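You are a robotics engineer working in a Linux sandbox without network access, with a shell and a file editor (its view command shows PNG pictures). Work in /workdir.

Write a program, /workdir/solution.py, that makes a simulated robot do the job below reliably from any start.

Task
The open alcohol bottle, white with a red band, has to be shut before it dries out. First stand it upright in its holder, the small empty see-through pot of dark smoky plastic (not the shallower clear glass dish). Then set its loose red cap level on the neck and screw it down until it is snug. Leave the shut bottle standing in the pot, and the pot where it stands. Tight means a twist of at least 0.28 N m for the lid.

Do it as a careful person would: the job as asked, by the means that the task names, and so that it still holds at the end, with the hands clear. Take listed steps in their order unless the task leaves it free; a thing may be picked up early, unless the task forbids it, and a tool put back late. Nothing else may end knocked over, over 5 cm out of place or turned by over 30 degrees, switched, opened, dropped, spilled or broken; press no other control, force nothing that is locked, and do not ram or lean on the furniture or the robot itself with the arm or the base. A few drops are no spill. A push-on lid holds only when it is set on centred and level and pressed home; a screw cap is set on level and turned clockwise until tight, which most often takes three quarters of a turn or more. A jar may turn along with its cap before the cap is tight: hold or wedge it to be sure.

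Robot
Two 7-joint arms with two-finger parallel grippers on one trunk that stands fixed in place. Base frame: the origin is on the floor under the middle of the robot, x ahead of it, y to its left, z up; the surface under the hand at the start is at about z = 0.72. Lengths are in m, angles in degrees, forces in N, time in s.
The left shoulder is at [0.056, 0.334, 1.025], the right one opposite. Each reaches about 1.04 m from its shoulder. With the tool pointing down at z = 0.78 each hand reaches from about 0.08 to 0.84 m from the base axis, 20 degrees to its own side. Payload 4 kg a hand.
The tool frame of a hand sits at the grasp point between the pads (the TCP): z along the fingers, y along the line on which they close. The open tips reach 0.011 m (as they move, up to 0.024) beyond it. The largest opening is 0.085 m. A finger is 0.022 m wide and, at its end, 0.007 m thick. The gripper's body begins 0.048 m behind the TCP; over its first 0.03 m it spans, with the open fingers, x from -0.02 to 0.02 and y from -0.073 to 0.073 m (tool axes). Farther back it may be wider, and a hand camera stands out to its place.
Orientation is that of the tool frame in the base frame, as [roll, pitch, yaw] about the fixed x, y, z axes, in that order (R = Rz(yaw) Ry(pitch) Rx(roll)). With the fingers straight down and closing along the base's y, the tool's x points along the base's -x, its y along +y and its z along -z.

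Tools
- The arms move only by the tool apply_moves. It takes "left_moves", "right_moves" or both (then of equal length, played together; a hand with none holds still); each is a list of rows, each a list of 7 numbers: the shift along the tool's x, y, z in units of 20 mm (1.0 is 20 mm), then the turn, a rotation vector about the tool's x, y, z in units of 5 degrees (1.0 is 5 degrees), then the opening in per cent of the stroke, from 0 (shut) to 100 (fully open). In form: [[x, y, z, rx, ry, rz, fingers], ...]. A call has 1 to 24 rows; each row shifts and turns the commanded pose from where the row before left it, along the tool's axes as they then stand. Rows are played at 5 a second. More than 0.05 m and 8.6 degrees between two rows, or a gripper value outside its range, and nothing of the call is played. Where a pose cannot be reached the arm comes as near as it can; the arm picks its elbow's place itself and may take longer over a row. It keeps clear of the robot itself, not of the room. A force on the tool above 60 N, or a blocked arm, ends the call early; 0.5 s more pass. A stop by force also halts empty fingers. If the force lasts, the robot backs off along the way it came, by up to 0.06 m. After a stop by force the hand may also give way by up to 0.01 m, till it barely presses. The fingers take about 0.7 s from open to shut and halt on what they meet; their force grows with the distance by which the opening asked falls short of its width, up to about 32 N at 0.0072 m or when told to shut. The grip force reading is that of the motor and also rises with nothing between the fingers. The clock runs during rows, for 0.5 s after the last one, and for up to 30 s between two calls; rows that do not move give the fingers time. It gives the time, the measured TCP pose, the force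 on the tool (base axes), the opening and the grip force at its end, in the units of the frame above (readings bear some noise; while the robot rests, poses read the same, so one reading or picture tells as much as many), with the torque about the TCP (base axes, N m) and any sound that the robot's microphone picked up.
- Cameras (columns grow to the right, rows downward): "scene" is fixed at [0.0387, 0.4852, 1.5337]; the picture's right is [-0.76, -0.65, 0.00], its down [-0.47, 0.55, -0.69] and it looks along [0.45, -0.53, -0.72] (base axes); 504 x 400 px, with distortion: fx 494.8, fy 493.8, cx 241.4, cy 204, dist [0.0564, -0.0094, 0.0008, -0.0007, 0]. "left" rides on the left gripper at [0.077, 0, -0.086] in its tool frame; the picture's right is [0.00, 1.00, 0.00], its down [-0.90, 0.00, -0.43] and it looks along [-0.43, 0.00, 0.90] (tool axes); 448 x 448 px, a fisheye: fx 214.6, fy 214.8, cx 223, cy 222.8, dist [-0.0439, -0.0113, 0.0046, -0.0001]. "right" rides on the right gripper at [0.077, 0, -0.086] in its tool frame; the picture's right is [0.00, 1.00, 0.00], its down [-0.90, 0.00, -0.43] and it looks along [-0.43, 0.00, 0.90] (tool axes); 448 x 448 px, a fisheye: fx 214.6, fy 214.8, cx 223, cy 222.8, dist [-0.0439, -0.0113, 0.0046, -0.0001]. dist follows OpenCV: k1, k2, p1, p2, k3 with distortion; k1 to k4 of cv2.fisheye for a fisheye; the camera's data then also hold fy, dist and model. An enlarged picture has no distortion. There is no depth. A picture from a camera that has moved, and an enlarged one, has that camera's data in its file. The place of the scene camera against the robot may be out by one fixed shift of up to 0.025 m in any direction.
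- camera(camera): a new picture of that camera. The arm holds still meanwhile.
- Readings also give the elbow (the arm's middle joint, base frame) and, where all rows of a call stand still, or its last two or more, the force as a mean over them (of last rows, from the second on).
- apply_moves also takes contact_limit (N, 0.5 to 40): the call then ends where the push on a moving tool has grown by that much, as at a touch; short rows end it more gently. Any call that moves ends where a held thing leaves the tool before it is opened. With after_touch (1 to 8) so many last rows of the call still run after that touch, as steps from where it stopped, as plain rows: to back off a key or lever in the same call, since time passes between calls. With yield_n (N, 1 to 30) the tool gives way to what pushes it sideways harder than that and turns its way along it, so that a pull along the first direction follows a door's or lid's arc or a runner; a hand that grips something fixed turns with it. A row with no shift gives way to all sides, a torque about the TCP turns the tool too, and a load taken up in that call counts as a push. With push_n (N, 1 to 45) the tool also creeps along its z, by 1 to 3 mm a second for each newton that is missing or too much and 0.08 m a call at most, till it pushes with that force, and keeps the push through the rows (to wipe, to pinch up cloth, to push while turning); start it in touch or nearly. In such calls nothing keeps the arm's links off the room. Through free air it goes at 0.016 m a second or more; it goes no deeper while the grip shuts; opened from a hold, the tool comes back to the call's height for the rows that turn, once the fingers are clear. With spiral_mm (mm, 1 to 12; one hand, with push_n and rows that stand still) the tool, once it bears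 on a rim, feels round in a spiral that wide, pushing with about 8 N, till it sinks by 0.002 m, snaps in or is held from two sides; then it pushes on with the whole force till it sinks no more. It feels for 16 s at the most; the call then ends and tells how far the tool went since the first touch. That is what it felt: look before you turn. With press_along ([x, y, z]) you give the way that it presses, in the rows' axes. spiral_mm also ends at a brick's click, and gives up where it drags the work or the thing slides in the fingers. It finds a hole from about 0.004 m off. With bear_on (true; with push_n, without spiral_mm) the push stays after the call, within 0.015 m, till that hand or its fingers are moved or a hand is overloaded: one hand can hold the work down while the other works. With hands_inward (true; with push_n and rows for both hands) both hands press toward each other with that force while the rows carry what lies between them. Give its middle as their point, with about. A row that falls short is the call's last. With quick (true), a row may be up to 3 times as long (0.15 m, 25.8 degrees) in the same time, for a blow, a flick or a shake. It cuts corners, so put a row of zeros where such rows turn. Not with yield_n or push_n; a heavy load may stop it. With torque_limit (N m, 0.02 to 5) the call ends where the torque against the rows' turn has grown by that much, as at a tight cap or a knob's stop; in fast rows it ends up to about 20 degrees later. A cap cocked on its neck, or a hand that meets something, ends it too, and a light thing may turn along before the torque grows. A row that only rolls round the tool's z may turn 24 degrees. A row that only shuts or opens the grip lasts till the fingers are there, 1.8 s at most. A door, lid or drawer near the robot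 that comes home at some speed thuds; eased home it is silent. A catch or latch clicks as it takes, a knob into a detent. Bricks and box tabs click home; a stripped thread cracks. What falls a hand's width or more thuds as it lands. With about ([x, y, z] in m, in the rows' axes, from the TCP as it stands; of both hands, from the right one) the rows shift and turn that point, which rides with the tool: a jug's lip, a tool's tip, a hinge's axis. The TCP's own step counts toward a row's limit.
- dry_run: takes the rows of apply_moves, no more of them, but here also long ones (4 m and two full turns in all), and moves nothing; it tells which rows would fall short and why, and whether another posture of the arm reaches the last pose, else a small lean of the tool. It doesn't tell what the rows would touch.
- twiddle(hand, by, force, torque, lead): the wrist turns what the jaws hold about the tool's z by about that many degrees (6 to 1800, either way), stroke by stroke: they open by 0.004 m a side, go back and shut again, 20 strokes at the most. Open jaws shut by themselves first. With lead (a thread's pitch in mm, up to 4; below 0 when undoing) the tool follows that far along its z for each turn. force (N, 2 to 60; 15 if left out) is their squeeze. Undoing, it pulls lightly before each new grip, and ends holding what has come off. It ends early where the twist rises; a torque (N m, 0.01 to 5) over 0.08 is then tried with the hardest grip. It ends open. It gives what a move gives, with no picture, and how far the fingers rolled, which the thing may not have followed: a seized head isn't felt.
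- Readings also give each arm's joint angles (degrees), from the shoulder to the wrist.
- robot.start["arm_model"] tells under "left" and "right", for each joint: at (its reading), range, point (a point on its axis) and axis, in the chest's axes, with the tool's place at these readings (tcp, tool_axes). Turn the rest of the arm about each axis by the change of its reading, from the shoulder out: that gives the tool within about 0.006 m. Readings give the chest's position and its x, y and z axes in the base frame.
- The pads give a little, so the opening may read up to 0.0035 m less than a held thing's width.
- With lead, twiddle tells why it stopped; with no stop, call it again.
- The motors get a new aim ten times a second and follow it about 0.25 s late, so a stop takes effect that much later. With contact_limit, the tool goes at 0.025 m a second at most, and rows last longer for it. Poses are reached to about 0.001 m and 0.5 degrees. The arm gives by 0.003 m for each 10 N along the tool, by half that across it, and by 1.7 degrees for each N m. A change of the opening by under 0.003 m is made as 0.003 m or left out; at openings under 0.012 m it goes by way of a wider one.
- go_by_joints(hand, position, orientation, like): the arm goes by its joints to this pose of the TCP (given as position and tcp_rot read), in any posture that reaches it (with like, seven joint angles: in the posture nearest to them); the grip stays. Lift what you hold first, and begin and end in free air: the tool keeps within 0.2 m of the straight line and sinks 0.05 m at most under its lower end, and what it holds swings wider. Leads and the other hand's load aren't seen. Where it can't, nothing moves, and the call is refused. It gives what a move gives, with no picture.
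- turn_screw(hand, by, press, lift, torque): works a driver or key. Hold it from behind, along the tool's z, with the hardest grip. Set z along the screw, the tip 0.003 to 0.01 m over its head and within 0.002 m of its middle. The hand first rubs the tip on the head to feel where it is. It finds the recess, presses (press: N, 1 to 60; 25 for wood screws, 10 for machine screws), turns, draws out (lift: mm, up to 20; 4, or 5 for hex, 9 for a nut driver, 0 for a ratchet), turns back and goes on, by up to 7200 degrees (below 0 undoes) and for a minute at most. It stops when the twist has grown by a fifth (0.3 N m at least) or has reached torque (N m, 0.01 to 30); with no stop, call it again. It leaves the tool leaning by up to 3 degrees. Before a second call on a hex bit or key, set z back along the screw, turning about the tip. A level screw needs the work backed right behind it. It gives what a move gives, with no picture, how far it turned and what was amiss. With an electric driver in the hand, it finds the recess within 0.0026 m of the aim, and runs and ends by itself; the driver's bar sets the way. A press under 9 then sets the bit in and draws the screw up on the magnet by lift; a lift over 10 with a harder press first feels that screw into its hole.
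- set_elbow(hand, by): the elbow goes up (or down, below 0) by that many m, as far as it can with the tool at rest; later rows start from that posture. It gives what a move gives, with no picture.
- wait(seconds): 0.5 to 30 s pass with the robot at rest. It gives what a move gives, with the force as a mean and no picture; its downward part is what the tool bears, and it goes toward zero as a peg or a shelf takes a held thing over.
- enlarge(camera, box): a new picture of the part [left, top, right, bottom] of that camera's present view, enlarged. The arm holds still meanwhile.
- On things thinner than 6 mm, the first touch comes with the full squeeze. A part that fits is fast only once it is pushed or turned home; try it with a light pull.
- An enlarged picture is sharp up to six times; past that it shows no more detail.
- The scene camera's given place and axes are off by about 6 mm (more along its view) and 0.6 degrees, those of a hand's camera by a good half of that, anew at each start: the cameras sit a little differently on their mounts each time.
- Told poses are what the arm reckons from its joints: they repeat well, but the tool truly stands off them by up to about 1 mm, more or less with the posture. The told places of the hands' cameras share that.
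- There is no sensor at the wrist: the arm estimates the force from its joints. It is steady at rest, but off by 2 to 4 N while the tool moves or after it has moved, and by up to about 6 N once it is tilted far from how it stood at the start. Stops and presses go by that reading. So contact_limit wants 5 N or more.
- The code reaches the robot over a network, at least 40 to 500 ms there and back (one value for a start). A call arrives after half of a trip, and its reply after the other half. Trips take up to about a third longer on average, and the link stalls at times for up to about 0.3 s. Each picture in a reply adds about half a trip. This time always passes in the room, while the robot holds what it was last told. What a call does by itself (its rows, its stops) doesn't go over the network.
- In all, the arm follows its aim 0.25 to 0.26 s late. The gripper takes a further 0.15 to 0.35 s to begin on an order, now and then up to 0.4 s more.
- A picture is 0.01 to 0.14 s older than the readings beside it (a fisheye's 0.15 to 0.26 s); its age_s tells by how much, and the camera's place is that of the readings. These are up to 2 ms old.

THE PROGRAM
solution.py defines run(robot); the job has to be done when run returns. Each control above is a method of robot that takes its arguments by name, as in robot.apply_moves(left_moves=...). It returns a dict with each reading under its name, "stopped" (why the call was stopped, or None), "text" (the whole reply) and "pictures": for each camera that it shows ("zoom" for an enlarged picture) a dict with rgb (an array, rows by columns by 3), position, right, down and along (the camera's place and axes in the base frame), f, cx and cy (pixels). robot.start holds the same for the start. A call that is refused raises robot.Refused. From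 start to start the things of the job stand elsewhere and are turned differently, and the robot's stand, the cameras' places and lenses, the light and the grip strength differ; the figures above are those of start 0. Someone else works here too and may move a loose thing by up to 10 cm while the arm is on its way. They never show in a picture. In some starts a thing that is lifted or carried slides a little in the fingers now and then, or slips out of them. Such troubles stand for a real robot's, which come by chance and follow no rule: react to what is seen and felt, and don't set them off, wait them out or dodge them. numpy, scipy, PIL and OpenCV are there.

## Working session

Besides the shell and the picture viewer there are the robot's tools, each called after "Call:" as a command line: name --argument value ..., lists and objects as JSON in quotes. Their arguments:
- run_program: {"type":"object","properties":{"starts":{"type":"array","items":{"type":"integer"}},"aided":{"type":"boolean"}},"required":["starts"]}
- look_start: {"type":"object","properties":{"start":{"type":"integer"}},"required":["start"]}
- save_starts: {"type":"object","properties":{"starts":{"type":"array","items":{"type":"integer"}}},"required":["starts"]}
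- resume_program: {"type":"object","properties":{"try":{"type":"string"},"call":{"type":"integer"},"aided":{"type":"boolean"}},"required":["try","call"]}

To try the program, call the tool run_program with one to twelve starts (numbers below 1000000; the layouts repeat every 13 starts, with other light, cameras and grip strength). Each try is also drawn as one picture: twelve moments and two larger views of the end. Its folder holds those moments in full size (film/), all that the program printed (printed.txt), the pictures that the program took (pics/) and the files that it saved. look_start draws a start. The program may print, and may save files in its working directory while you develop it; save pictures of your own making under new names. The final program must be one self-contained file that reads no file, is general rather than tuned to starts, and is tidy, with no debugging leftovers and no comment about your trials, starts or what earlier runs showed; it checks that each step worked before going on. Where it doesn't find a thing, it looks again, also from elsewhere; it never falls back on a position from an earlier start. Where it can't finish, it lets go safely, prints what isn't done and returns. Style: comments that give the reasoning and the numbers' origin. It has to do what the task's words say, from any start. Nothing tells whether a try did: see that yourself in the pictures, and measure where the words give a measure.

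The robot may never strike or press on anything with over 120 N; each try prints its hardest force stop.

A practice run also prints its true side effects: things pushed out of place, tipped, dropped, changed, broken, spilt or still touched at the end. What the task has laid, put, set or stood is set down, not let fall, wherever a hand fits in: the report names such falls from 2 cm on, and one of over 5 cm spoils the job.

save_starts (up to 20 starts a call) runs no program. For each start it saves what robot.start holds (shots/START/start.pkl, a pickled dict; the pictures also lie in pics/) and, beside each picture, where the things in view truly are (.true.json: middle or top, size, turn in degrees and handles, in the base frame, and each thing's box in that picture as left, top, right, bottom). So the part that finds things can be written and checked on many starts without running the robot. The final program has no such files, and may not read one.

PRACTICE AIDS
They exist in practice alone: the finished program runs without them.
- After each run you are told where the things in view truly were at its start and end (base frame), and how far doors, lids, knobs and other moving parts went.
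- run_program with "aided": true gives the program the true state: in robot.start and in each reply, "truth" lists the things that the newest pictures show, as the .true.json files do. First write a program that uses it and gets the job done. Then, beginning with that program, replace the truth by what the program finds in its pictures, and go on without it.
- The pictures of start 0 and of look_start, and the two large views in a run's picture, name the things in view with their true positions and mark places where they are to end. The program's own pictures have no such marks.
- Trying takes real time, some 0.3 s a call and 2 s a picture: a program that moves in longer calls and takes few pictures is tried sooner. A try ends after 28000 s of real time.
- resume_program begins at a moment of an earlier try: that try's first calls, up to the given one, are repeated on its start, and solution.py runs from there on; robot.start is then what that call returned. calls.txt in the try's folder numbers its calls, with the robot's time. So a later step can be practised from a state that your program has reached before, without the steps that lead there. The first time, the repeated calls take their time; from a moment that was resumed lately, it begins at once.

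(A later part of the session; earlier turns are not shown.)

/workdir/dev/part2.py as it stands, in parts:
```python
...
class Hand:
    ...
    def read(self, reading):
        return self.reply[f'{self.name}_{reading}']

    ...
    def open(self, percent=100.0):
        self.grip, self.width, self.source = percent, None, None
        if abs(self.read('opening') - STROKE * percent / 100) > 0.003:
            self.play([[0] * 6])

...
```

Call:
run_program --starts '[0,1,2,4,6,10]' --aided true

```text
start 0: the program ran to its end; ended at 104 s after 89 calls; force stops 0; side effects: none; picture: runs/020_start0/film.png
truly, at the start (base frame, m): alcohol bottle middle [0.335, 0.121, 0.794], turned 101.0 degrees; dark jar top [0.463, 0.009, 0.724], turned -66.0 degrees; lid middle [0.484, -0.165, 0.863], turned -90.0 degrees; distilled water bottle middle [0.484, -0.165, 0.794], turned -90.0 degrees; lid middle [0.42, -0.17, 0.728], turned 90.0 degrees; red parts tray middle [0.499, -0.295, 0.729], turned 90.0 degrees; glass dish middle [0.582, -0.015, 0.737], turned 90.0 degrees; smoky plastic pot middle [0.463, 0.009, 0.745], turned -66.0 degrees; yellow power board middle [0.636, 0.222, 0.753], turned 97.0 degrees; blue tape roll middle [0.713, 0.286, 0.735], turned 90.0 degrees; pink knob middle [0.52, 0.55, 0.728], turned 90.0 degrees; scorched short fuse middle [0.608, 0.158, 0.728], turned 97.0 degrees; board scrubbing brush middle [0.552, 0.155, 0.728], turned 90.0 degrees; open tin of tip tinner middle [0.625, 0.54, 0.726], turned 90.0 degrees; blue spare relay middle [0.527, -0.405, 0.732], turned 90.0 degrees; disc thermostat middle [0.474, -0.405, 0.729], turned 90.0 degrees
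truly, at the end (base frame, m): alcohol bottle middle [0.463, 0.01, 0.798], turned 75.0 degrees; dark jar top [0.463, 0.009, 0.724], turned -66.0 degrees; lid middle [0.484, -0.165, 0.863], turned -90.0 degrees; distilled water bottle middle [0.484, -0.165, 0.794], turned -90.0 degrees; lid middle [0.42, -0.17, 0.728], turned 90.0 degrees; red parts tray middle [0.499, -0.295, 0.729], turned 90.0 degrees; smoky plastic pot middle [0.463, 0.009, 0.745], turned -66.0 degrees; glass dish middle [0.582, -0.015, 0.737], turned 90.0 degrees; disc thermostat middle [0.474, -0.405, 0.729], turned 90.0 degrees; pink knob middle [0.52, 0.59, 0.728], turned 90.0 degrees; pink knob middle [0.52, 0.55, 0.728], turned 90.0 degrees; blue spare relay middle [0.527, -0.405, 0.732], turned 90.0 degrees; grey AA cell middle [0.466, -0.468, 0.731], turned 90.0 degrees; blue AA cell middle [0.494, -0.468, 0.731], turned 90.0 degrees; soldering iron middle [0.672, 0.605, 0.765], turned -180.0 degrees; grey parts tray middle [0.499, -0.47, 0.729], turned 90.0 degrees
truly, parts that move: wire clip jaw turns from 0 (shut) to 26 (open) degrees: -0 at the start, -0 to -0 on the way, -0 at the end; temperature dial turns from -120 (shut) to 120 (open) degrees: -120 at the start, -120 to -120 on the way, -120 at the end
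Setback: the fingers met something on their way down to the cap.
Setback: the fingers met something on their way down to the cap.
Setback: the fingers met something on their way down to the cap.
Not done: setting the cap on, screwing the cap tight.

start 1: the program ran to its end; ended at 267 s after 184 calls; force stops 0; side effects: none; picture: runs/020_start1/film.png
truly, at the start (base frame, m): alcohol bottle middle [0.547, 0.075, 0.794], turned -26.0 degrees; dark jar top [0.397, 0.134, 0.724], turned -156.0 degrees; lid middle [0.568, -0.065, 0.863], turned -90.0 degrees; distilled water bottle middle [0.568, -0.065, 0.794], turned -90.0 degrees; lid middle [0.47, -0.07, 0.728], turned 90.0 degrees; red parts tray middle [0.583, -0.195, 0.729], turned 90.0 degrees; disc thermostat middle [0.558, -0.305, 0.729], turned 90.0 degrees; blue spare relay middle [0.611, -0.305, 0.732], turned 90.0 degrees; glass dish middle [0.632, 0.085, 0.737], turned 90.0 degrees; grey AA cell middle [0.55, -0.368, 0.731], turned 90.0 degrees; blue AA cell middle [0.578, -0.368, 0.731], turned 90.0 degrees; nine volt battery middle [0.615, -0.368, 0.733], turned 90.0 degrees; grey parts tray middle [0.583, -0.37, 0.729], turned 90.0 degrees; smoky plastic pot middle [0.397, 0.134, 0.745], turned -156.0 degrees; board scrubbing brush middle [0.602, 0.255, 0.728], turned 90.0 degrees; black plastic bracket middle [0.843, -0.084, 0.733], turned 94.0 degrees
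truly, at the end (base frame, m): alcohol bottle middle [0.398, 0.133, 0.798], turned 79.0 degrees; lid middle [0.398, 0.133, 0.867], turned -57.0 degrees; smoky plastic pot middle [0.397, 0.134, 0.745], turned -156.0 degrees; lid middle [0.568, -0.065, 0.863], turned -90.0 degrees; distilled water bottle middle [0.568, -0.065, 0.794], turned -90.0 degrees; glass dish middle [0.632, 0.085, 0.737], turned 90.0 degrees; board scrubbing brush middle [0.602, 0.255, 0.728], turned 90.0 degrees; rectifier diode middle [0.547, -0.432, 0.726], turned 90.0 degrees; cement resistor middle [0.575, -0.432, 0.728], turned 90.0 degrees; brown ceramic fuse middle [0.602, -0.44, 0.727], turned 90.0 degrees; grey AA cell middle [0.55, -0.368, 0.731], turned 90.0 degrees; red parts tray middle [0.583, -0.195, 0.729], turned 90.0 degrees; white ceramic fuse middle [0.622, -0.44, 0.727], turned 90.0 degrees; blue AA cell middle [0.578, -0.368, 0.731], turned 90.0 degrees; grey parts tray middle [0.583, -0.37, 0.729], turned 90.0 degrees
truly, parts that move: wire clip jaw turns from 0 (shut) to 26 (open) degrees: -0 at the start, -0 to -0 on the way, -0 at the end; sixth board button slides from 0 (shut) to 1 (open) mm: -0 at the start, -0 to -0 on the way, -0 at the end
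The cap is tight, at a twist of about 0.56 N m.
Done: the shut bottle stands in its pot.

start 2: the program ran to its end; ended at 199 s after 178 calls; force stops 0; side effects: none; picture: runs/020_start2/film.png
truly, at the start (base frame, m): alcohol bottle middle [0.475, -0.216, 0.794], turned -35.0 degrees; dark jar top [0.452, 0.279, 0.724], turned 126.0 degrees; smoky plastic pot middle [0.452, 0.279, 0.745], turned 126.0 degrees; board scrubbing brush middle [0.602, 0.255, 0.728], turned 90.0 degrees; glass dish middle [0.632, 0.085, 0.737], turned 90.0 degrees; lid middle [0.635, -0.115, 0.863], turned -90.0 degrees; yellow power board middle [0.686, 0.322, 0.753], turned 97.0 degrees; lid middle [0.47, -0.07, 0.728], turned 90.0 degrees; distilled water bottle middle [0.635, -0.115, 0.794], turned -90.0 degrees; wire clip jaw middle [0.772, 0.135, 0.726], turned to -0.0 degrees (shut 0.0, open 26.0); disc thermostat middle [0.625, -0.355, 0.729], turned 90.0 degrees; grey AA cell middle [0.617, -0.418, 0.731], turned 90.0 degrees; flux paste box middle [0.794, 0.251, 0.735], turned 138.0 degrees; blue AA cell middle [0.645, -0.418, 0.731], turned 90.0 degrees; red parts tray middle [0.65, -0.245, 0.729], turned 90.0 degrees; blue spare relay middle [0.678, -0.355, 0.732], turned 90.0 degrees
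truly, at the end (base frame, m): alcohol bottle middle [0.455, 0.281, 0.798], turned -40.0 degrees; lid middle [0.455, 0.281, 0.867], turned -180.0 degrees; smoky plastic pot middle [0.453, 0.279, 0.745], turned 126.0 degrees; board scrubbing brush middle [0.602, 0.255, 0.728], turned 90.0 degrees; scorched short fuse middle [0.658, 0.258, 0.728], turned 97.0 degrees; yellow power board middle [0.686, 0.322, 0.753], turned 97.0 degrees; glass dish middle [0.632, 0.085, 0.737], turned 90.0 degrees; blue tape roll middle [0.763, 0.386, 0.735], turned 90.0 degrees; flux paste box middle [0.794, 0.251, 0.735], turned 138.0 degrees; wire clip jaw middle [0.772, 0.135, 0.726], turned to -0.0 degrees (shut 0.0, open 26.0); dusting brush middle [0.859, 0.335, 0.793], turned -107.0 degrees; green wire clip middle [0.772, 0.135, 0.723], turned 60.0 degrees; rectifier diode middle [0.614, -0.482, 0.726], turned 90.0 degrees; lid middle [0.635, -0.115, 0.863], turned -90.0 degrees; cement resistor middle [0.642, -0.482, 0.728], turned 90.0 degrees; grey AA cell middle [0.617, -0.418, 0.731], turned 90.0 degrees
truly, parts that move: wire clip jaw turns from 0 (shut) to 26 (open) degrees: -0 at the start, -0 to -0 on the way, -0 at the end; sixth board button slides from 0 (shut) to 1 (open) mm: -0 at the start, -0 to -0 on the way, -0 at the end
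The cap is tight, at a twist of about 0.70 N m.
Done: the shut bottle stands in its pot.

start 4: the program ran to its end; ended at 231 s after 182 calls; force stops 0; side effects: none; picture: runs/020_start4/film.png
truly, at the start (base frame, m): alcohol bottle middle [0.31, 0.02, 0.794], turned 39.0 degrees; dark jar top [0.433, 0.148, 0.724], turned 40.0 degrees; lid middle [0.524, -0.165, 0.863], turned -90.0 degrees; distilled water bottle middle [0.524, -0.165, 0.794], turned -90.0 degrees; smoky plastic pot middle [0.433, 0.148, 0.745], turned 40.0 degrees; yellow power board middle [0.636, 0.222, 0.753], turned 97.0 degrees; board scrubbing brush middle [0.552, 0.155, 0.728], turned 90.0 degrees; scorched short fuse middle [0.608, 0.158, 0.728], turned 97.0 degrees; lid middle [0.42, -0.17, 0.728], turned 90.0 degrees; blue tape roll middle [0.713, 0.286, 0.735], turned 90.0 degrees; glass dish middle [0.582, -0.015, 0.737], turned 90.0 degrees; dusting brush middle [0.809, 0.235, 0.793], turned -107.0 degrees; flux paste box middle [0.744, 0.151, 0.735], turned 138.0 degrees; red parts tray middle [0.539, -0.295, 0.729], turned 90.0 degrees; wire clip jaw middle [0.722, 0.035, 0.726], turned to -0.0 degrees (shut 0.0, open 26.0); green wire clip middle [0.722, 0.035, 0.723], turned 60.0 degrees
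truly, at the end (base frame, m): alcohol bottle middle [0.431, 0.152, 0.798], turned 25.0 degrees; lid middle [0.431, 0.152, 0.867], turned -41.0 degrees; smoky plastic pot middle [0.432, 0.149, 0.745], turned 40.0 degrees; board scrubbing brush middle [0.552, 0.155, 0.728], turned 90.0 degrees; lid middle [0.524, -0.165, 0.863], turned -90.0 degrees; glass dish middle [0.582, -0.015, 0.737], turned 90.0 degrees; scorched short fuse middle [0.608, 0.158, 0.728], turned 97.0 degrees; distilled water bottle middle [0.524, -0.165, 0.794], turned -90.0 degrees; yellow power board middle [0.636, 0.222, 0.753], turned 97.0 degrees; cement resistor middle [0.531, -0.532, 0.728], turned 90.0 degrees; grey AA cell middle [0.506, -0.468, 0.731], turned 90.0 degrees; blue AA cell middle [0.534, -0.468, 0.731], turned 90.0 degrees; brown ceramic fuse middle [0.558, -0.54, 0.727], turned 90.0 degrees; grey parts tray middle [0.539, -0.47, 0.729], turned 90.0 degrees; white ceramic fuse middle [0.578, -0.54, 0.727], turned 90.0 degrees; nine volt battery middle [0.571, -0.468, 0.733], turned 90.0 degrees
truly, parts that move: wire clip jaw turns from 0 (shut) to 26 (open) degrees: -0 at the start, -0 to -0 on the way, -0 at the end; temperature dial turns from -120 (shut) to 120 (open) degrees: -120 at the start, -120 to -120 on the way, -120 at the end; soldering station switch turns from -11 (shut) to 11 (open) degrees: -11 at the start, -11 to -11 on the way, -11 at the end; sixth board button slides from 0 (shut) to 1 (open) mm: -0 at the start, -0 to -0 on the way, -0 at the end
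The cap is tight, at a twist of about 0.83 N m.
Done: the shut bottle stands in its pot.

start 6: the program ran to its end; ended at 201 s after 162 calls; force stops 0; side effects: none; picture: runs/020_start6/film.png
truly, at the start (base frame, m): alcohol bottle middle [0.326, 0.116, 0.794], turned -99.0 degrees; dark jar top [0.458, 0.198, 0.724], turned 21.0 degrees; lid middle [0.528, -0.115, 0.863], turned -90.0 degrees; distilled water bottle middle [0.528, -0.115, 0.794], turned -90.0 degrees; smoky plastic pot middle [0.458, 0.198, 0.745], turned 21.0 degrees; lid middle [0.42, -0.12, 0.728], turned 90.0 degrees; yellow power board middle [0.636, 0.272, 0.753], turned 97.0 degrees; board scrubbing brush middle [0.552, 0.205, 0.728], turned 90.0 degrees; scorched short fuse middle [0.608, 0.208, 0.728], turned 97.0 degrees; red parts tray middle [0.543, -0.245, 0.729], turned 90.0 degrees; glass dish middle [0.582, 0.035, 0.737], turned 90.0 degrees; blue tape roll middle [0.713, 0.336, 0.735], turned 90.0 degrees; disc thermostat middle [0.518, -0.355, 0.729], turned 90.0 degrees
truly, at the end (base frame, m): alcohol bottle middle [0.459, 0.197, 0.798], turned 41.0 degrees; lid middle [0.459, 0.197, 0.867], turned 35.0 degrees; smoky plastic pot middle [0.458, 0.198, 0.745], turned 21.0 degrees; board scrubbing brush middle [0.552, 0.205, 0.728], turned 90.0 degrees; lid middle [0.528, -0.115, 0.863], turned -90.0 degrees; glass dish middle [0.582, 0.035, 0.737], turned 90.0 degrees; scorched short fuse middle [0.608, 0.208, 0.728], turned 97.0 degrees; distilled water bottle middle [0.528, -0.115, 0.794], turned -90.0 degrees; yellow power board middle [0.636, 0.272, 0.753], turned 97.0 degrees; cement resistor middle [0.535, -0.482, 0.728],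 turned 90.0 degrees; grey AA cell middle [0.51, -0.418, 0.731], turned 90.0 degrees; wire clip jaw middle [0.722, 0.085, 0.726], turned to -0.0 degrees (shut 0.0, open 26.0); brown ceramic fuse middle [0.562, -0.49, 0.727], turned 90.0 degrees; green wire clip middle [0.722, 0.085, 0.723], turned 60.0 degrees; blue AA cell middle [0.538, -0.418, 0.731], turned 90.0 degrees; white ceramic fuse middle [0.582, -0.49, 0.727], turned 90.0 degrees
truly, parts that move: wire clip jaw turns from 0 (shut) to 26 (open) degrees: -0 at the start, -0 to -0 on the way, -0 at the end; sixth board button slides from 0 (shut) to 1 (open) mm: -0 at the start, -0 to -0 on the way, -0 at the end
The cap is tight, at a twist of about 0.41 N m.
Done: the shut bottle stands in its pot.

start 10: the program ran to its end; ended at 292 s after 169 calls; force stops 0; side effects: spirit flask/cap on the floor; picture: runs/020_start10/film.png
truly, at the start (base frame, m): alcohol bottle middle [0.441, 0.131, 0.794], turned -131.0 degrees; dark jar top [0.412, 0.433, 0.724], turned -28.0 degrees; lid middle [0.549, -0.065, 0.863], turned -90.0 degrees; distilled water bottle middle [0.549, -0.065, 0.794], turned -90.0 degrees; lid middle [0.47, -0.07, 0.728], turned 90.0 degrees; smoky plastic pot middle [0.412, 0.433, 0.745], turned -28.0 degrees; red parts tray middle [0.564, -0.195, 0.729], turned 90.0 degrees; glass dish middle [0.632, 0.085, 0.737], turned 90.0 degrees; disc thermostat middle [0.539, -0.305, 0.729], turned 90.0 degrees; pink knob middle [0.57, 0.65, 0.728], turned 90.0 degrees
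truly, at the end (base frame, m): alcohol bottle middle [0.412, 0.434, 0.798], turned -87.0 degrees; dark jar top [0.412, 0.433, 0.724], turned -28.0 degrees; lid middle [0.549, -0.065, 0.863], turned -90.0 degrees; disc thermostat middle [0.539, -0.305, 0.729], turned 90.0 degrees; new short pink fuse middle [0.564, -0.305, 0.727], turned 90.0 degrees; blue spare relay middle [0.592, -0.305, 0.732], turned 90.0 degrees; grey AA cell middle [0.531, -0.368, 0.731], turned 90.0 degrees; blue AA cell middle [0.559, -0.368, 0.731], turned 90.0 degrees; nine volt battery middle [0.596, -0.368, 0.733], turned 90.0 degrees; grey parts tray middle [0.564, -0.37, 0.729], turned 90.0 degrees; red parts tray middle [0.564, -0.195, 0.729], turned 90.0 degrees; cement resistor middle [0.556, -0.432, 0.728], turned 90.0 degrees; smoky plastic pot middle [0.412, 0.433, 0.745], turned -28.0 degrees; brown ceramic fuse middle [0.583, -0.44, 0.727], turned 90.0 degrees; distilled water bottle middle [0.549, -0.065, 0.794], turned -90.0 degrees; white ceramic fuse middle [0.603, -0.44, 0.727], turned 90.0 degrees
truly, parts that move: wire clip jaw turns from 0 (shut) to 26 (open) degrees: -0 at the start, -0 to -0 on the way, -0 at the end
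Setback: what the left hand held has slipped out of its grip.
Setback: the cap was not found.
Setback: the cap was not found.
Not done: setting the cap on, screwing the cap tight.
```

```bash
cd /workdir; cat > dev/lg.sh <<'E'
# compact log view: lg.sh RUN FROMREGEX [n]
awk -v pat="$2" '$0 ~ pat {f=1} f' runs/$1/log.txt | sed 's/ q \[.*el [0-9.]*//; s/Mz [-0-9.]* [-0-9.]* //; s/ p \[[^]]*\] y[-0-9]* t[0-9]*$//' | grep -v "turn_cap \[" | head -${3:-40} | cut -c1-${4:-230}
E
sh dev/lg.sh 020_start0 plan_cap 32; echo; sh dev/lg.sh 020_start10 "fetch_cap>take" 14
```

```text
  57.3    # plan_cap  p032 (0.002, right, 0, -20.180, -260.000, None, None)
  57.3    # calibrate [-3.4, -0.1, 5.9] p032 None
  57.3    # plan_cap  p032 (0.002, right, 0, -20.180, -260.000, None, None)
  60.7 r set_cap>fetch_cap>reach_for>open [0.4981, 0.0617, 0.9294] yaw 55.9 F [-2.2, -0.1, 2.3] op 0.0512 0.0   b [0.463, 0.01, 0.798] y75 t0 c [0.42, -0.17, 0.728] y90 t0
  62.1 r set_cap>fetch_cap>reach_for>travel>rise>move [0.4982, 0.0618, 0.9904] yaw 55.9 F [-1.3, -0.7, -0.5] op 0.0512 0.1   b [0.463, 0.01, 0.798] y75 t0 c [0.42, -0.17, 0.728] y90 t0
  68.4 r set_cap>fetch_cap>reach_for>travel [0.4197, -0.1686, 0.9901] yaw 159.7 F [-1.3, 0.4, 0.7] op 0.0512 0.0   b [0.463, 0.01, 0.798] y75 t0 c [0.42, -0.17, 0.728] y90 t0
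  69.8 r set_cap>fetch_cap>reach_for>travel>move [0.4188, -0.1697, 0.9198] yaw 159.7 F [-1.6, 0.7, 1.3] op 0.0512 0.0   b [0.463, 0.01, 0.798] y75 t0 c [0.42, -0.17, 0.728] y90 t0
  70.7 r set_cap>fetch_cap>reach_for>move [0.4201, -0.1681, 0.9202] yaw 159.7 F [-2.4, 0.1, 1.2] op 0.0512 0.1   b [0.463, 0.01, 0.798] y75 t0 c [0.42, -0.17, 0.728] y90 t0
  70.7    # candidates cap p033 ([420.0, -168.0, 720.0], [508.0, -348.0, 720.0], [552.0, -284.0, 720.0])
  70.7    # fit_edges cap p034 [420.8, -169.0, 716.9] lean 0.0
  70.7    # fit_loose_cap  p034 [420.8, -169.0, 716.9] lean 0.0
  70.7    # candidates water bottle p034 ([484.0, -164.0, 720.0], [460.0, -396.0, 720.0], [464.0, -356.0, 720.0])
  70.7    # fit_edges water bottle p035 [484.5, -164.3, 718.3] lean 0.0
  73.2 r set_cap>fetch_cap>reach_for>move [0.4206, -0.1691, 0.8092] yaw 159.7 F [-1.1, 1.0, 0.1] op 0.0512 0.1   b [0.463, 0.01, 0.798] y75 t0 c [0.42, -0.17, 0.728] y90 t0
  73.2    # candidates cap p036 ([420.0, -168.0, 720.0], [448.0, -276.0, 720.0], [452.0, -340.0, 720.0])
  73.2    # fit_edges cap p037 [420.9, -169.1, 718.3] lean 0.0
  73.2    # fit_loose_cap  p037 [420.9, -169.1, 718.3] lean 0.0
  75.4 r set_cap>fetch_cap>take>lower>move [0.4215, -0.1698, 0.7884] yaw 159.6 F [-1.4, 1.7, 2.5] op 0.0512 0.1 STOP stopped in row 6 (right hand): the force on the tool changed by as much as   b [0.463, 0.01, 0.798] y75 t0 c [0.4
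  76.5 r set_cap>fetch_cap>take>lower>move [0.4214, -0.1683, 0.7879] yaw 159.5 F [-2.9, 0.7, -0.5] op 0.0512 0.0 STOP stopped in row 3 (right hand): the force on the tool changed by as much as   b [0.463, 0.01, 0.798] y75 t0 c [0.
  76.5    !!! TROUBLE ('the fingers met something on their way down to the cap',)
  79.3 r clear_hands>put_down>rise>move [0.4231, -0.1692, 0.9901] yaw 159.9 F [-2.2, 1.4, -1.6] op 0.0512 0.2   b [0.463, 0.01, 0.798] y75 t0 c [0.42, -0.17, 0.728] y90 t0
  79.3    # plan_cap  p037 (0.003, right, 0, -20.310, -260.000, None, None)
  79.3    # calibrate [-3.4, -0.1, 5.9] p037 None
  79.3    # plan_cap  p037 (0.003, right, 0, -20.310, -260.000, None, None)
  80.4 r set_cap>fetch_cap>reach_for>travel [0.4211, -0.1689, 0.9897] yaw 159.9 F [0.4, -0.7, -0.7] op 0.0512 0.1   b [0.463, 0.01, 0.798] y75 t0 c [0.42, -0.17, 0.728] y90 t0
  81.8 r set_cap>fetch_cap>reach_for>travel>move [0.4205, -0.1692, 0.9201] yaw 159.9 F [-3.1, 2.6, -0.6] op 0.0512 0.0   b [0.463, 0.01, 0.798] y75 t0 c [0.42, -0.17, 0.728] y90 t0
  82.6 r set_cap>fetch_cap>reach_for>move [0.4206, -0.1692, 0.9206] yaw 159.9 F [-3.1, 2.5, -0.5] op 0.0512 0.2   b [0.463, 0.01, 0.798] y75 t0 c [0.42, -0.17, 0.728] y90 t0
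  82.6    # candidates cap p038 ([420.0, -168.0, 720.0], [508.0, -344.0, 720.0], [552.0, -284.0, 720.0])
  82.6    # fit_edges cap p039 [420.9, -169.0, 716.4] lean 0.0
  82.6    # fit_loose_cap  p039 [420.9, -169.0, 716.4] lean 0.0
  82.6    # candidates water bottle p039 ([484.0, -164.0, 720.0], [460.0, -396.0, 720.0], [464.0, -356.0, 720.0])
  82.6    # fit_edges water bottle p040 [484.2, -164.2, 718.5] lean 0.0

 133.5 l set_cap>fetch_cap>take>lower>move [0.4736, -0.0691, 0.7475] yaw -164.4 F [-2.4, 0.4, 2.0] op 0.0513 0.0   b [0.412, 0.434, 0.798] y-87 t0 c [0.47, -0.07, 0.728] y90 t0
 135.6 l set_cap>fetch_cap>take>shut_on [0.4735, -0.0692, 0.7477] yaw -164.4 F [-2.5, 0.5, 1.8] op 0.0293 20.9   b [0.412, 0.434, 0.798] y-87 t0 c [0.47, -0.07, 0.728] y90 t0
 136.9 l set_cap>carry_cap>rise>move [0.4731, -0.0685, 0.7864] yaw -164.4 F [-2.9, -0.2, 0.4] op 0.0293 21.1   b [0.412, 0.434, 0.798] y-87 t0 c [0.47, -0.07, 0.767] y90 t0
 139.3 l set_cap>carry_cap>rise>move [0.4731, -0.0693, 0.9354] yaw -164.5 F [-1.6, -0.6, 2.2] op 0.0293 20.6   b [0.412, 0.434, 0.798] y-87 t0 c [0.47, -0.07, 0.916] y90 t0
 143.8 l set_cap>carry_cap>move [0.4676, 0.2737, 0.9354] yaw -35.3 F [-0.5, 0.1, 0.9] op 0.0 17.2 STOP stopped in row 19 (left hand): the held thing left the tool; the commanded  [('heard', 'thud')] b [0.412, 0.434, 0.798] y-87 t0
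 143.8    !!! TROUBLE ('what the left hand held has slipped out of its grip',)
 145.5 l clear_hands>put_down>open [0.4676, 0.2742, 0.9352] yaw -35.3 F [-0.9, -0.6, -0.3] op 0.0513 0.1  [('heard', 'thud, thud')] b [0.412, 0.434, 0.798] y-87 t0 c [0.248, 0.424, 0.65] y142 t151
 146.9 l clear_hands>put_down>rise>move [0.4679, 0.2738, 0.9909] yaw -35.3 F [-2.5, -1.4, 1.8] op 0.0513 0.0   b [0.412, 0.434, 0.798] y-87 t0 c [0.248, 0.424, 0.65] y142 t151
 146.9    # candidates cap p051 ([308.0, -152.0, 720.0], [376.0, 476.0, 720.0], [268.0, -148.0, 720.0])
 146.9    # fit_loose_cap  p052 None
 146.9    # fit_loose_cap  p053 None
 146.9    # fit_loose_cap  p054 None
 146.9    # candidates cap p055 ([520.0, -204.0, 720.0], [564.0, -244.0, 720.0], [520.0, -244.0, 720.0])
 146.9    # fit_loose_cap  p056 None
```

View /workdir/runs/020_start10/film.png

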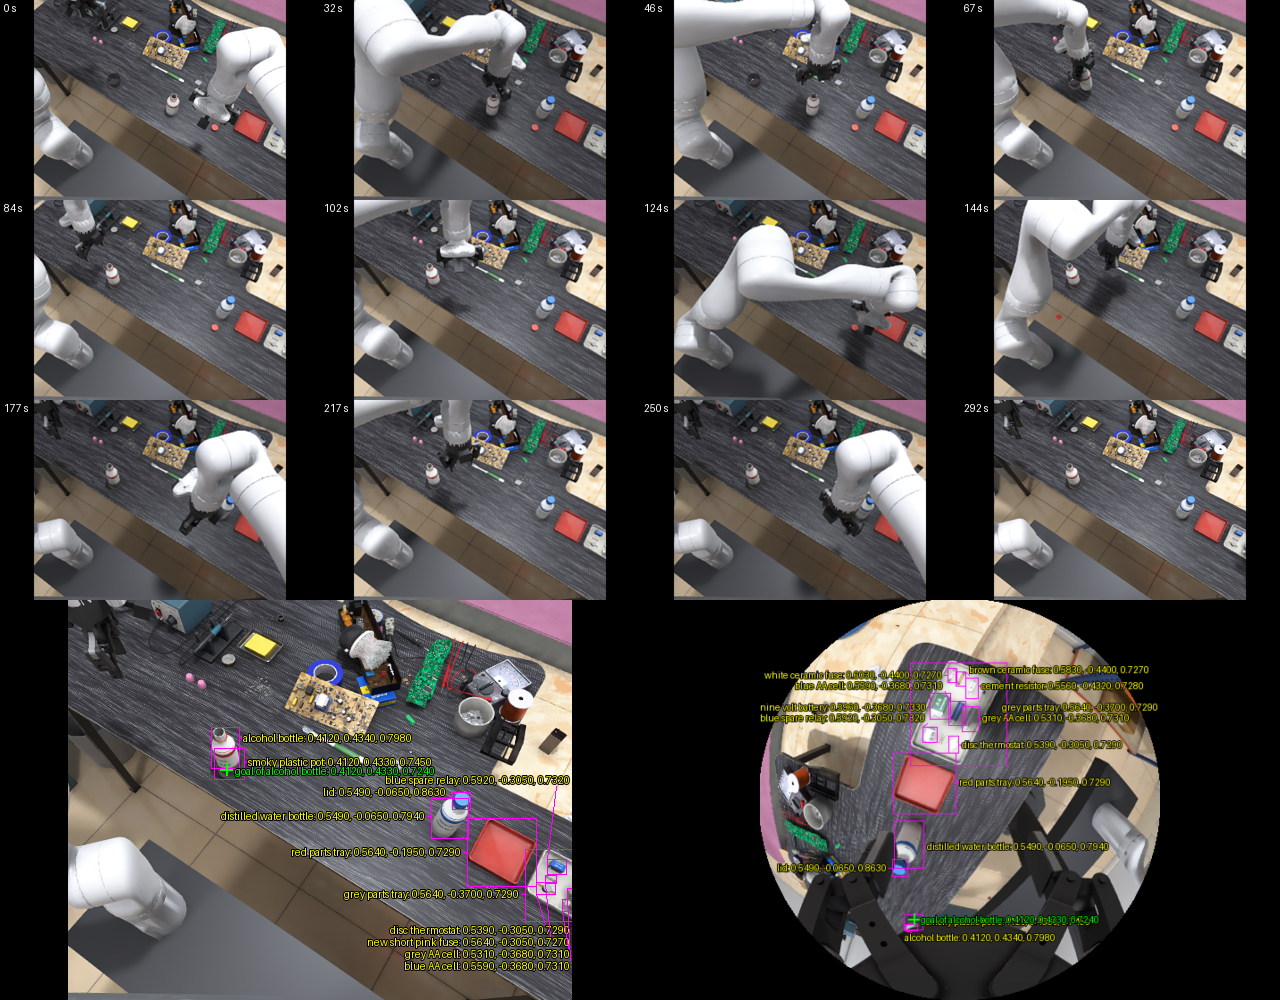

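```bash
cd /workdir && cat > dev/q7.py <<'E'
import re,sys,numpy as np,ast
for run in sys.argv[1:]:
    L=open(run+'/log.txt').read().splitlines()
    def vec(l): return np.array(ast.literal_eval(re.search(r'\[[^]]*\]',l)[0]))
    z0=z=None
    for i,l in enumerate(L):
        if 'fetch_cap>take>shut_on' in l: z0=vec(l)[2]*1e3
        if 'set_cap>move' in l or 'set_cap>lower' in l: z=vec(l)[2]*1e3
        if 'set_cap>lower' in l: print(run[5:],'   contact: kin height %.1f'%(720+z-z0-872), 'STOP' in l)
        if '# cap_over_mouth' in l:
            f=vec(l); b=vec(L[i-2]); c=vec(L[i-1]); w=c-b-[0,0,148]
            print(run[5:],'fused',f,'worker-only lateral err %.2f'%np.hypot(*(w-f)[:2]),'dz %.1f'%(w[2]-f[2]),' kin dz %.1f'%(720+z-z0-872-f[2]),'bottle z',b[2])
E
python3 dev/q7.py runs/019_start3 runs/020_start{1,2,4,6}; grep -h -B1 "slipped out" runs/018_start5/log.txt runs/015_start5/log.txt | grep -v "TROUBLE\|--" | cut -c1-90; grep -h "shut_on" runs/018_start5/log.txt | cut -c1-90
```

```text
019_start3 fused [-0.8 -0.2  8. ] worker-only lateral err 0.76 dz 1.3  kin dz -0.1 bottle z 721.6
019_start3 fused [0.5 0.6 3.5] worker-only lateral err 0.20 dz 0.3  kin dz -0.2 bottle z 722.0
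019_start3 fused [-0.4  0.1  2.4] worker-only lateral err 0.00 dz -0.1  kin dz -0.2 bottle z 722.2
019_start3    contact: kin height -9.4 True
020_start1 fused [-1.1  0.5  8.5] worker-only lateral err 1.12 dz 1.5  kin dz -0.6 bottle z 721.0
020_start1 fused [-0.3 -0.2  2.7] worker-only lateral err 0.91 dz 1.3  kin dz -0.3 bottle z 721.4
020_start1    contact: kin height -9.7 True
020_start2 fused [-2.3  0.1  7.6] worker-only lateral err 0.76 dz 1.1  kin dz -0.4 bottle z 721.5
020_start2 fused [ 0.1 -0.2  2.8] worker-only lateral err 0.85 dz 1.3  kin dz -0.4 bottle z 721.2
020_start2    contact: kin height -9.4 True
020_start4 fused [ 1.9 -1.3  9.6] worker-only lateral err 0.20 dz 0.3  kin dz -1.7 bottle z 721.1
020_start4 fused [0.  0.9 2.3] worker-only lateral err 1.22 dz 1.3  kin dz -1.1 bottle z 721.1
020_start4 fused [-0.  -0.   2.3] worker-only lateral err 1.51 dz 1.4  kin dz -0.3 bottle z 721.0
020_start4    contact: kin height -9.8 True
020_start6 fused [-1.5  0.5  7.9] worker-only lateral err 0.67 dz 1.0  kin dz -0.2 bottle z 721.3
020_start6 fused [ 0.3 -0.   3. ] worker-only lateral err 0.67 dz 1.1  kin dz -0.2 bottle z 721.1
020_start6    contact: kin height -9.6 True
  48.4 l stand_bottle>move [0.383, -0.0924, 0.8794] yaw -98.2 F [-1.1, 0.1, 0.9] Mz -0.13 
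 249.5 l clear_hands>put_down>carry_cap>move [0.4877, 0.0502, 0.9359] yaw 48.3 F [-0.1, -1
 398.2 l set_cap>carry_cap>move [0.451, 0.1472, 0.7854] yaw -54.2 F [-0.9, -0.1, -2.2] Mz 
  46.2 l stand_bottle>take>shut_on [0.3829, -0.0922, 0.8241] yaw -98.2 F [-0.4, -0.9, -0.1
  97.2 l stand_bottle>take>shut_on [0.3779, -0.0868, 0.8245] yaw 6.8 F [-1.8, -1.6, -0.8] 
 172.6 l set_cap>fetch_cap>take>shut_on [0.4674, -0.1208, 0.7467] yaw 41.6 F [-1.3, -2.6, 
 208.2 r set_cap>hold_bottle>shut_on [0.4724, 0.3772, 0.7986] yaw 66.6 F [2.5, -1.6, 3.2] 
 270.4 l set_cap>fetch_cap>take>shut_on [0.429, 0.0393, 0.7457] yaw 81.1 F [-1.0, -1.4, -0
 306.1 r set_cap>hold_bottle>shut_on [0.472, 0.3776, 0.7978] yaw 65.9 F [2.4, -2.2, 1.7] M
 395.0 l set_cap>fetch_cap>take>shut_on [0.4278, 0.0375, 0.7465] yaw -54.2 F [-1.1, -1.1, 
 419.0 l set_cap>fetch_cap>take>shut_on [0.443, 0.1189, 0.7469] yaw -89.5 F [-1.7, 0.2, -2
 454.3 r set_cap>hold_bottle>shut_on [0.4709, 0.3772, 0.7989] yaw 66.3 F [1.8, -0.3, 0.1] 
 528.0 l set_cap>fetch_cap>take>shut_on [0.4386, 0.1199, 0.7462] yaw -29.8 F [-1.0, -1.8, 
 561.1 r set_cap>hold_bottle>shut_on [0.4717, 0.3771, 0.799] yaw 63.5 F [3.2, -1.4, 0.7] M
 636.7 l set_cap>fetch_cap>take>shut_on [0.4402, 0.1192, 0.7466] yaw -134.4 F [0.3, -2.3, 
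 674.0 r set_cap>hold_bottle>shut_on [0.4716, 0.377, 0.7988] yaw 66.8 F [2.9, -2.7, 0.0] M
```

```bash
cd /workdir && ls runs/020_start0/film runs/020_start0/pics | head -30; cat dev/mont.py; grep -n "take>lower" runs/020_start0/log.txt | cut -c1-260
```

```text
runs/020_start0/film:
00_0s.png
01_10s.png
02_16s.png
03_29s.png
04_37s.png
05_53s.png
06_58s.png
07_74s.png
08_79s.png
09_91s.png
10_97s.png
11_104s.png

runs/020_start0/pics:
000_left.json
000_left.png
000_right.json
000_right.png
000_scene.json
000_scene.png
001_left.json
001_left.png
002_zoom.json
002_zoom.png
003_zoom.json
003_zoom.png
004_zoom.json
004_zoom.png
011_right.json
import sys,cv2,numpy as np
def mont(files,out,cols=3,size=448,label=True):
    ims=[]
    for f in files:
        im=cv2.imread(f) if isinstance(f,str) else f
        k=size/max(im.shape[:2]); im=cv2.resize(im,None,fx=k,fy=k,interpolation=cv2.INTER_AREA if k<1 else cv2.INTER_CUBIC)
        c=np.zeros((size,size,3),np.uint8); c[:im.shape[0],:im.shape[1]]=im[:size,:size]
        if label and isinstance(f,str): cv2.putText(c,f.split('/')[-3][-10:]+' '+f.split('/')[-1][:-4] if f.count('/')>1 else f,(3,14),0,0.45,(0,255,255),1)
        ims.append(c)
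    while len(ims)%cols: ims.append(np.zeros_like(ims[0]))
    cv2.imwrite(out,np.vstack([np.hstack(ims[i:i+cols]) for i in range(0,len(ims),cols)]))
if __name__=='__main__':
    mont(sys.argv[4:],sys.argv[1],int(sys.argv[2]),int(sys.argv[3]))
34:  37.2 r stand_bottle>take>lower>move [0.335, 0.1225, 0.8231] yaw 73.8 F [-1.5, 0.3, 0.7] Mz -0.06 -0.14 op 0.0851 0.0 q [67, 43, 14, 87, -13, 52, 25] el 1.33   b [0.335, 0.121, 0.794] y101 t0 c [0.42, -0.17, 0.728] y90 t0 p [0.463, 0.009, 0.745] y-66 t0
75:  75.4 r set_cap>fetch_cap>take>lower>move [0.4215, -0.1698, 0.7884] yaw 159.6 F [-1.4, 1.7, 2.5] Mz -0.08 -0.16 op 0.0512 0.1 q [19, 35, -6, 116, 7, 30, 130] el 1.37 STOP stopped in row 6 (right hand): the force on the tool changed by as much as   b [0.463
76:  76.5 r set_cap>fetch_cap>take>lower>move [0.4214, -0.1683, 0.7879] yaw 159.5 F [-2.9, 0.7, -0.5] Mz -0.03 -0.02 op 0.0512 0.0 q [20, 35, -6, 116, 7, 29, 129] el 1.37 STOP stopped in row 3 (right hand): the force on the tool changed by as much as   b [0.46
94:  87.5 r set_cap>fetch_cap>take>lower>move [0.4213, -0.1696, 0.7881] yaw 159.9 F [-1.4, -2.7, 3.9] Mz -0.1 -0.15 op 0.0512 0.0 q [19, 35, -6, 116, 8, 29, 129] el 1.37 STOP stopped in row 7 (right hand): the force on the tool changed by as much as   b [0.463
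95:  88.6 r set_cap>fetch_cap>take>lower>move [0.4214, -0.1686, 0.7882] yaw 159.8 F [-0.3, -1.2, 1.3] Mz -0.02 -0.15 op 0.0512 0.0 q [19, 35, -6, 116, 8, 30, 128] el 1.37 STOP stopped in row 3 (right hand): the force on the tool changed by as much as   b [0.46
113:  99.6 r set_cap>fetch_cap>take>lower>move [0.4218, -0.1691, 0.7881] yaw 159.8 F [-1.0, 0.8, 3.6] Mz -0.07 -0.09 op 0.0512 0.0 q [19, 35, -6, 116, 8, 29, 128] el 1.37 STOP stopped in row 7 (right hand): the force on the tool changed by as much as   b [0.46
114: 100.7 r set_cap>fetch_cap>take>lower>move [0.4216, -0.1689, 0.7879] yaw 159.7 F [-3.2, 1.6, 1.2] Mz -0.07 -0.14 op 0.0512 0.1 q [19, 35, -7, 116, 8, 29, 128] el 1.37 STOP stopped in row 2 (right hand): the force on the tool changed by as much as   b [0.46
```

View /workdir/runs/020_start0/film.png

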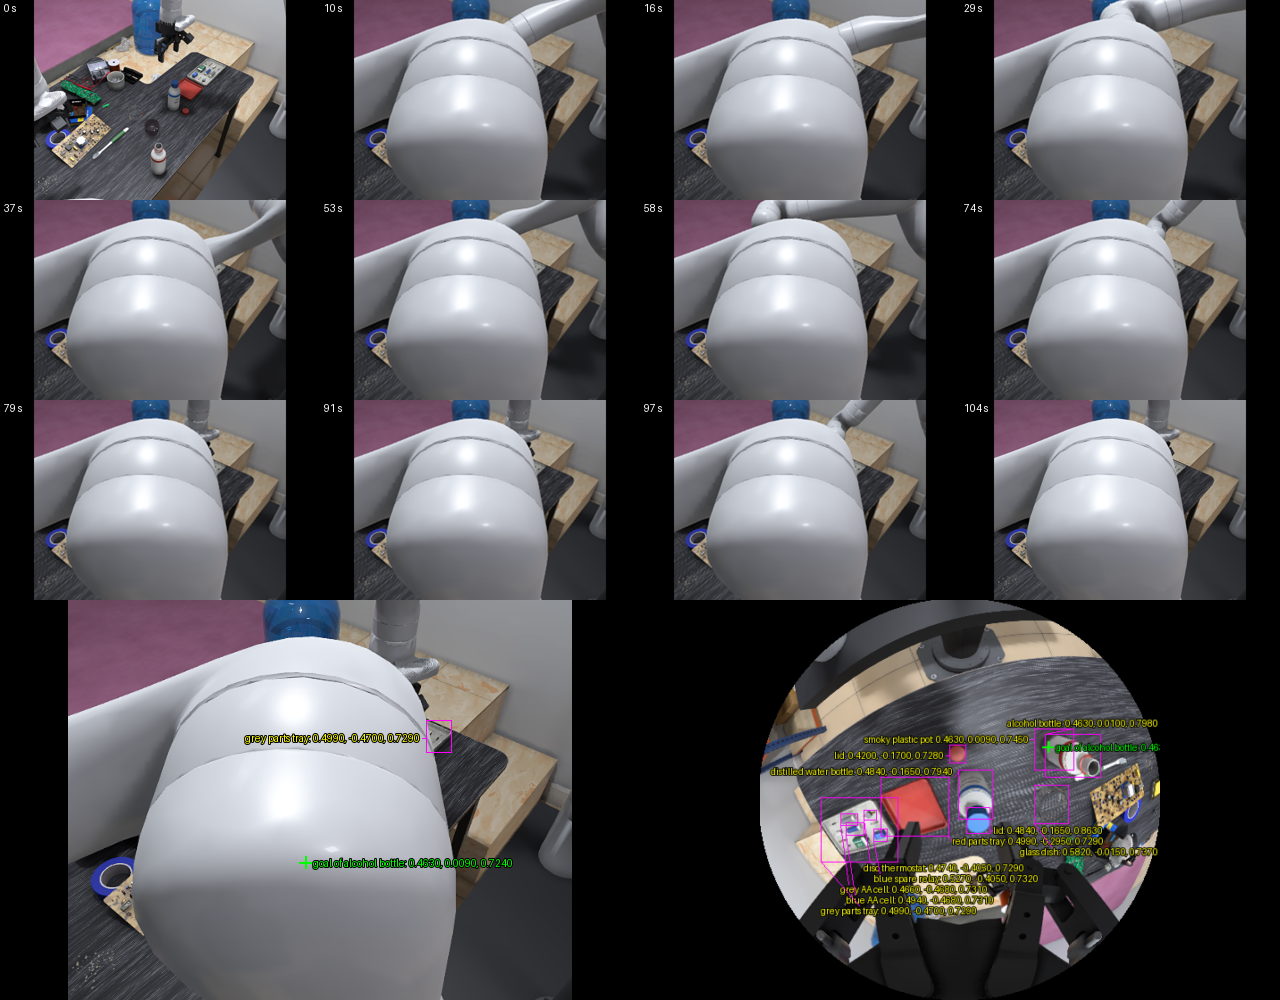

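```bash
cd /workdir && cat > dev/thr.py <<'E'
import re,sys,numpy as np
for run in sys.argv[1:]:
    L=open(run+'/log.txt').read().splitlines()
    rel0=None; out=[]; tot=0; prev=None
    for l in L:
        if ('tighten' in l) and ' b [' in l:
            m=re.search(r'b \[.*?\] y(-?\d+).* c \[.*?\] y(-?\d+)',l); rel=int(m[1])-int(m[2])
            if prev is not None: tot+=(rel-prev+180)%360-180
            prev=rel
            mz=re.search(r'Mz (\S+) (\S+)',l); s=1 if l.split()[1]=='l' else -1
            if 'turn_cap' in l and tot>225: out.append('%d:%.2f'%(tot,s*(float(mz[1])-float(mz[2]))/2))
        if 'settled_twist ' in l and '#' in l: out.append('[%d s %s]'%(tot,l.split()[-1]))
    print(run[5:],' '.join(out),'END',tot)
E
python3 dev/thr.py runs/020_start{1,2,4,6}
```

```text
020_start1 [0 s 0.052] 232:0.07 241:0.14 248:0.23 256:0.37 259:0.47 263:0.55 267:0.51 270:0.55 271:0.68 [271 s 0.662] [270 s 0.103] END 270
020_start2 [0 s -0.102] 231:0.01 238:0.02 246:-0.01 253:0.15 259:0.26 263:0.41 267:0.41 270:0.39 270:0.49 271:0.74 [271 s 0.723] [270 s 0.023] END 270
020_start4 [0 s 0.287] 231:0.27 239:0.31 247:0.41 255:0.53 259:0.52 262:0.67 265:0.69 269:0.56 271:0.67 270:0.55 270:0.81 270:1.06 [270 s 1.045] [270 s 0.213] END 270
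020_start6 [0 s -0.032] 233:0.01 241:-0.01 248:0.15 255:0.28 259:0.36 263:0.47 266:0.55 [266 s 0.540] [266 s 0.132] END 266
```

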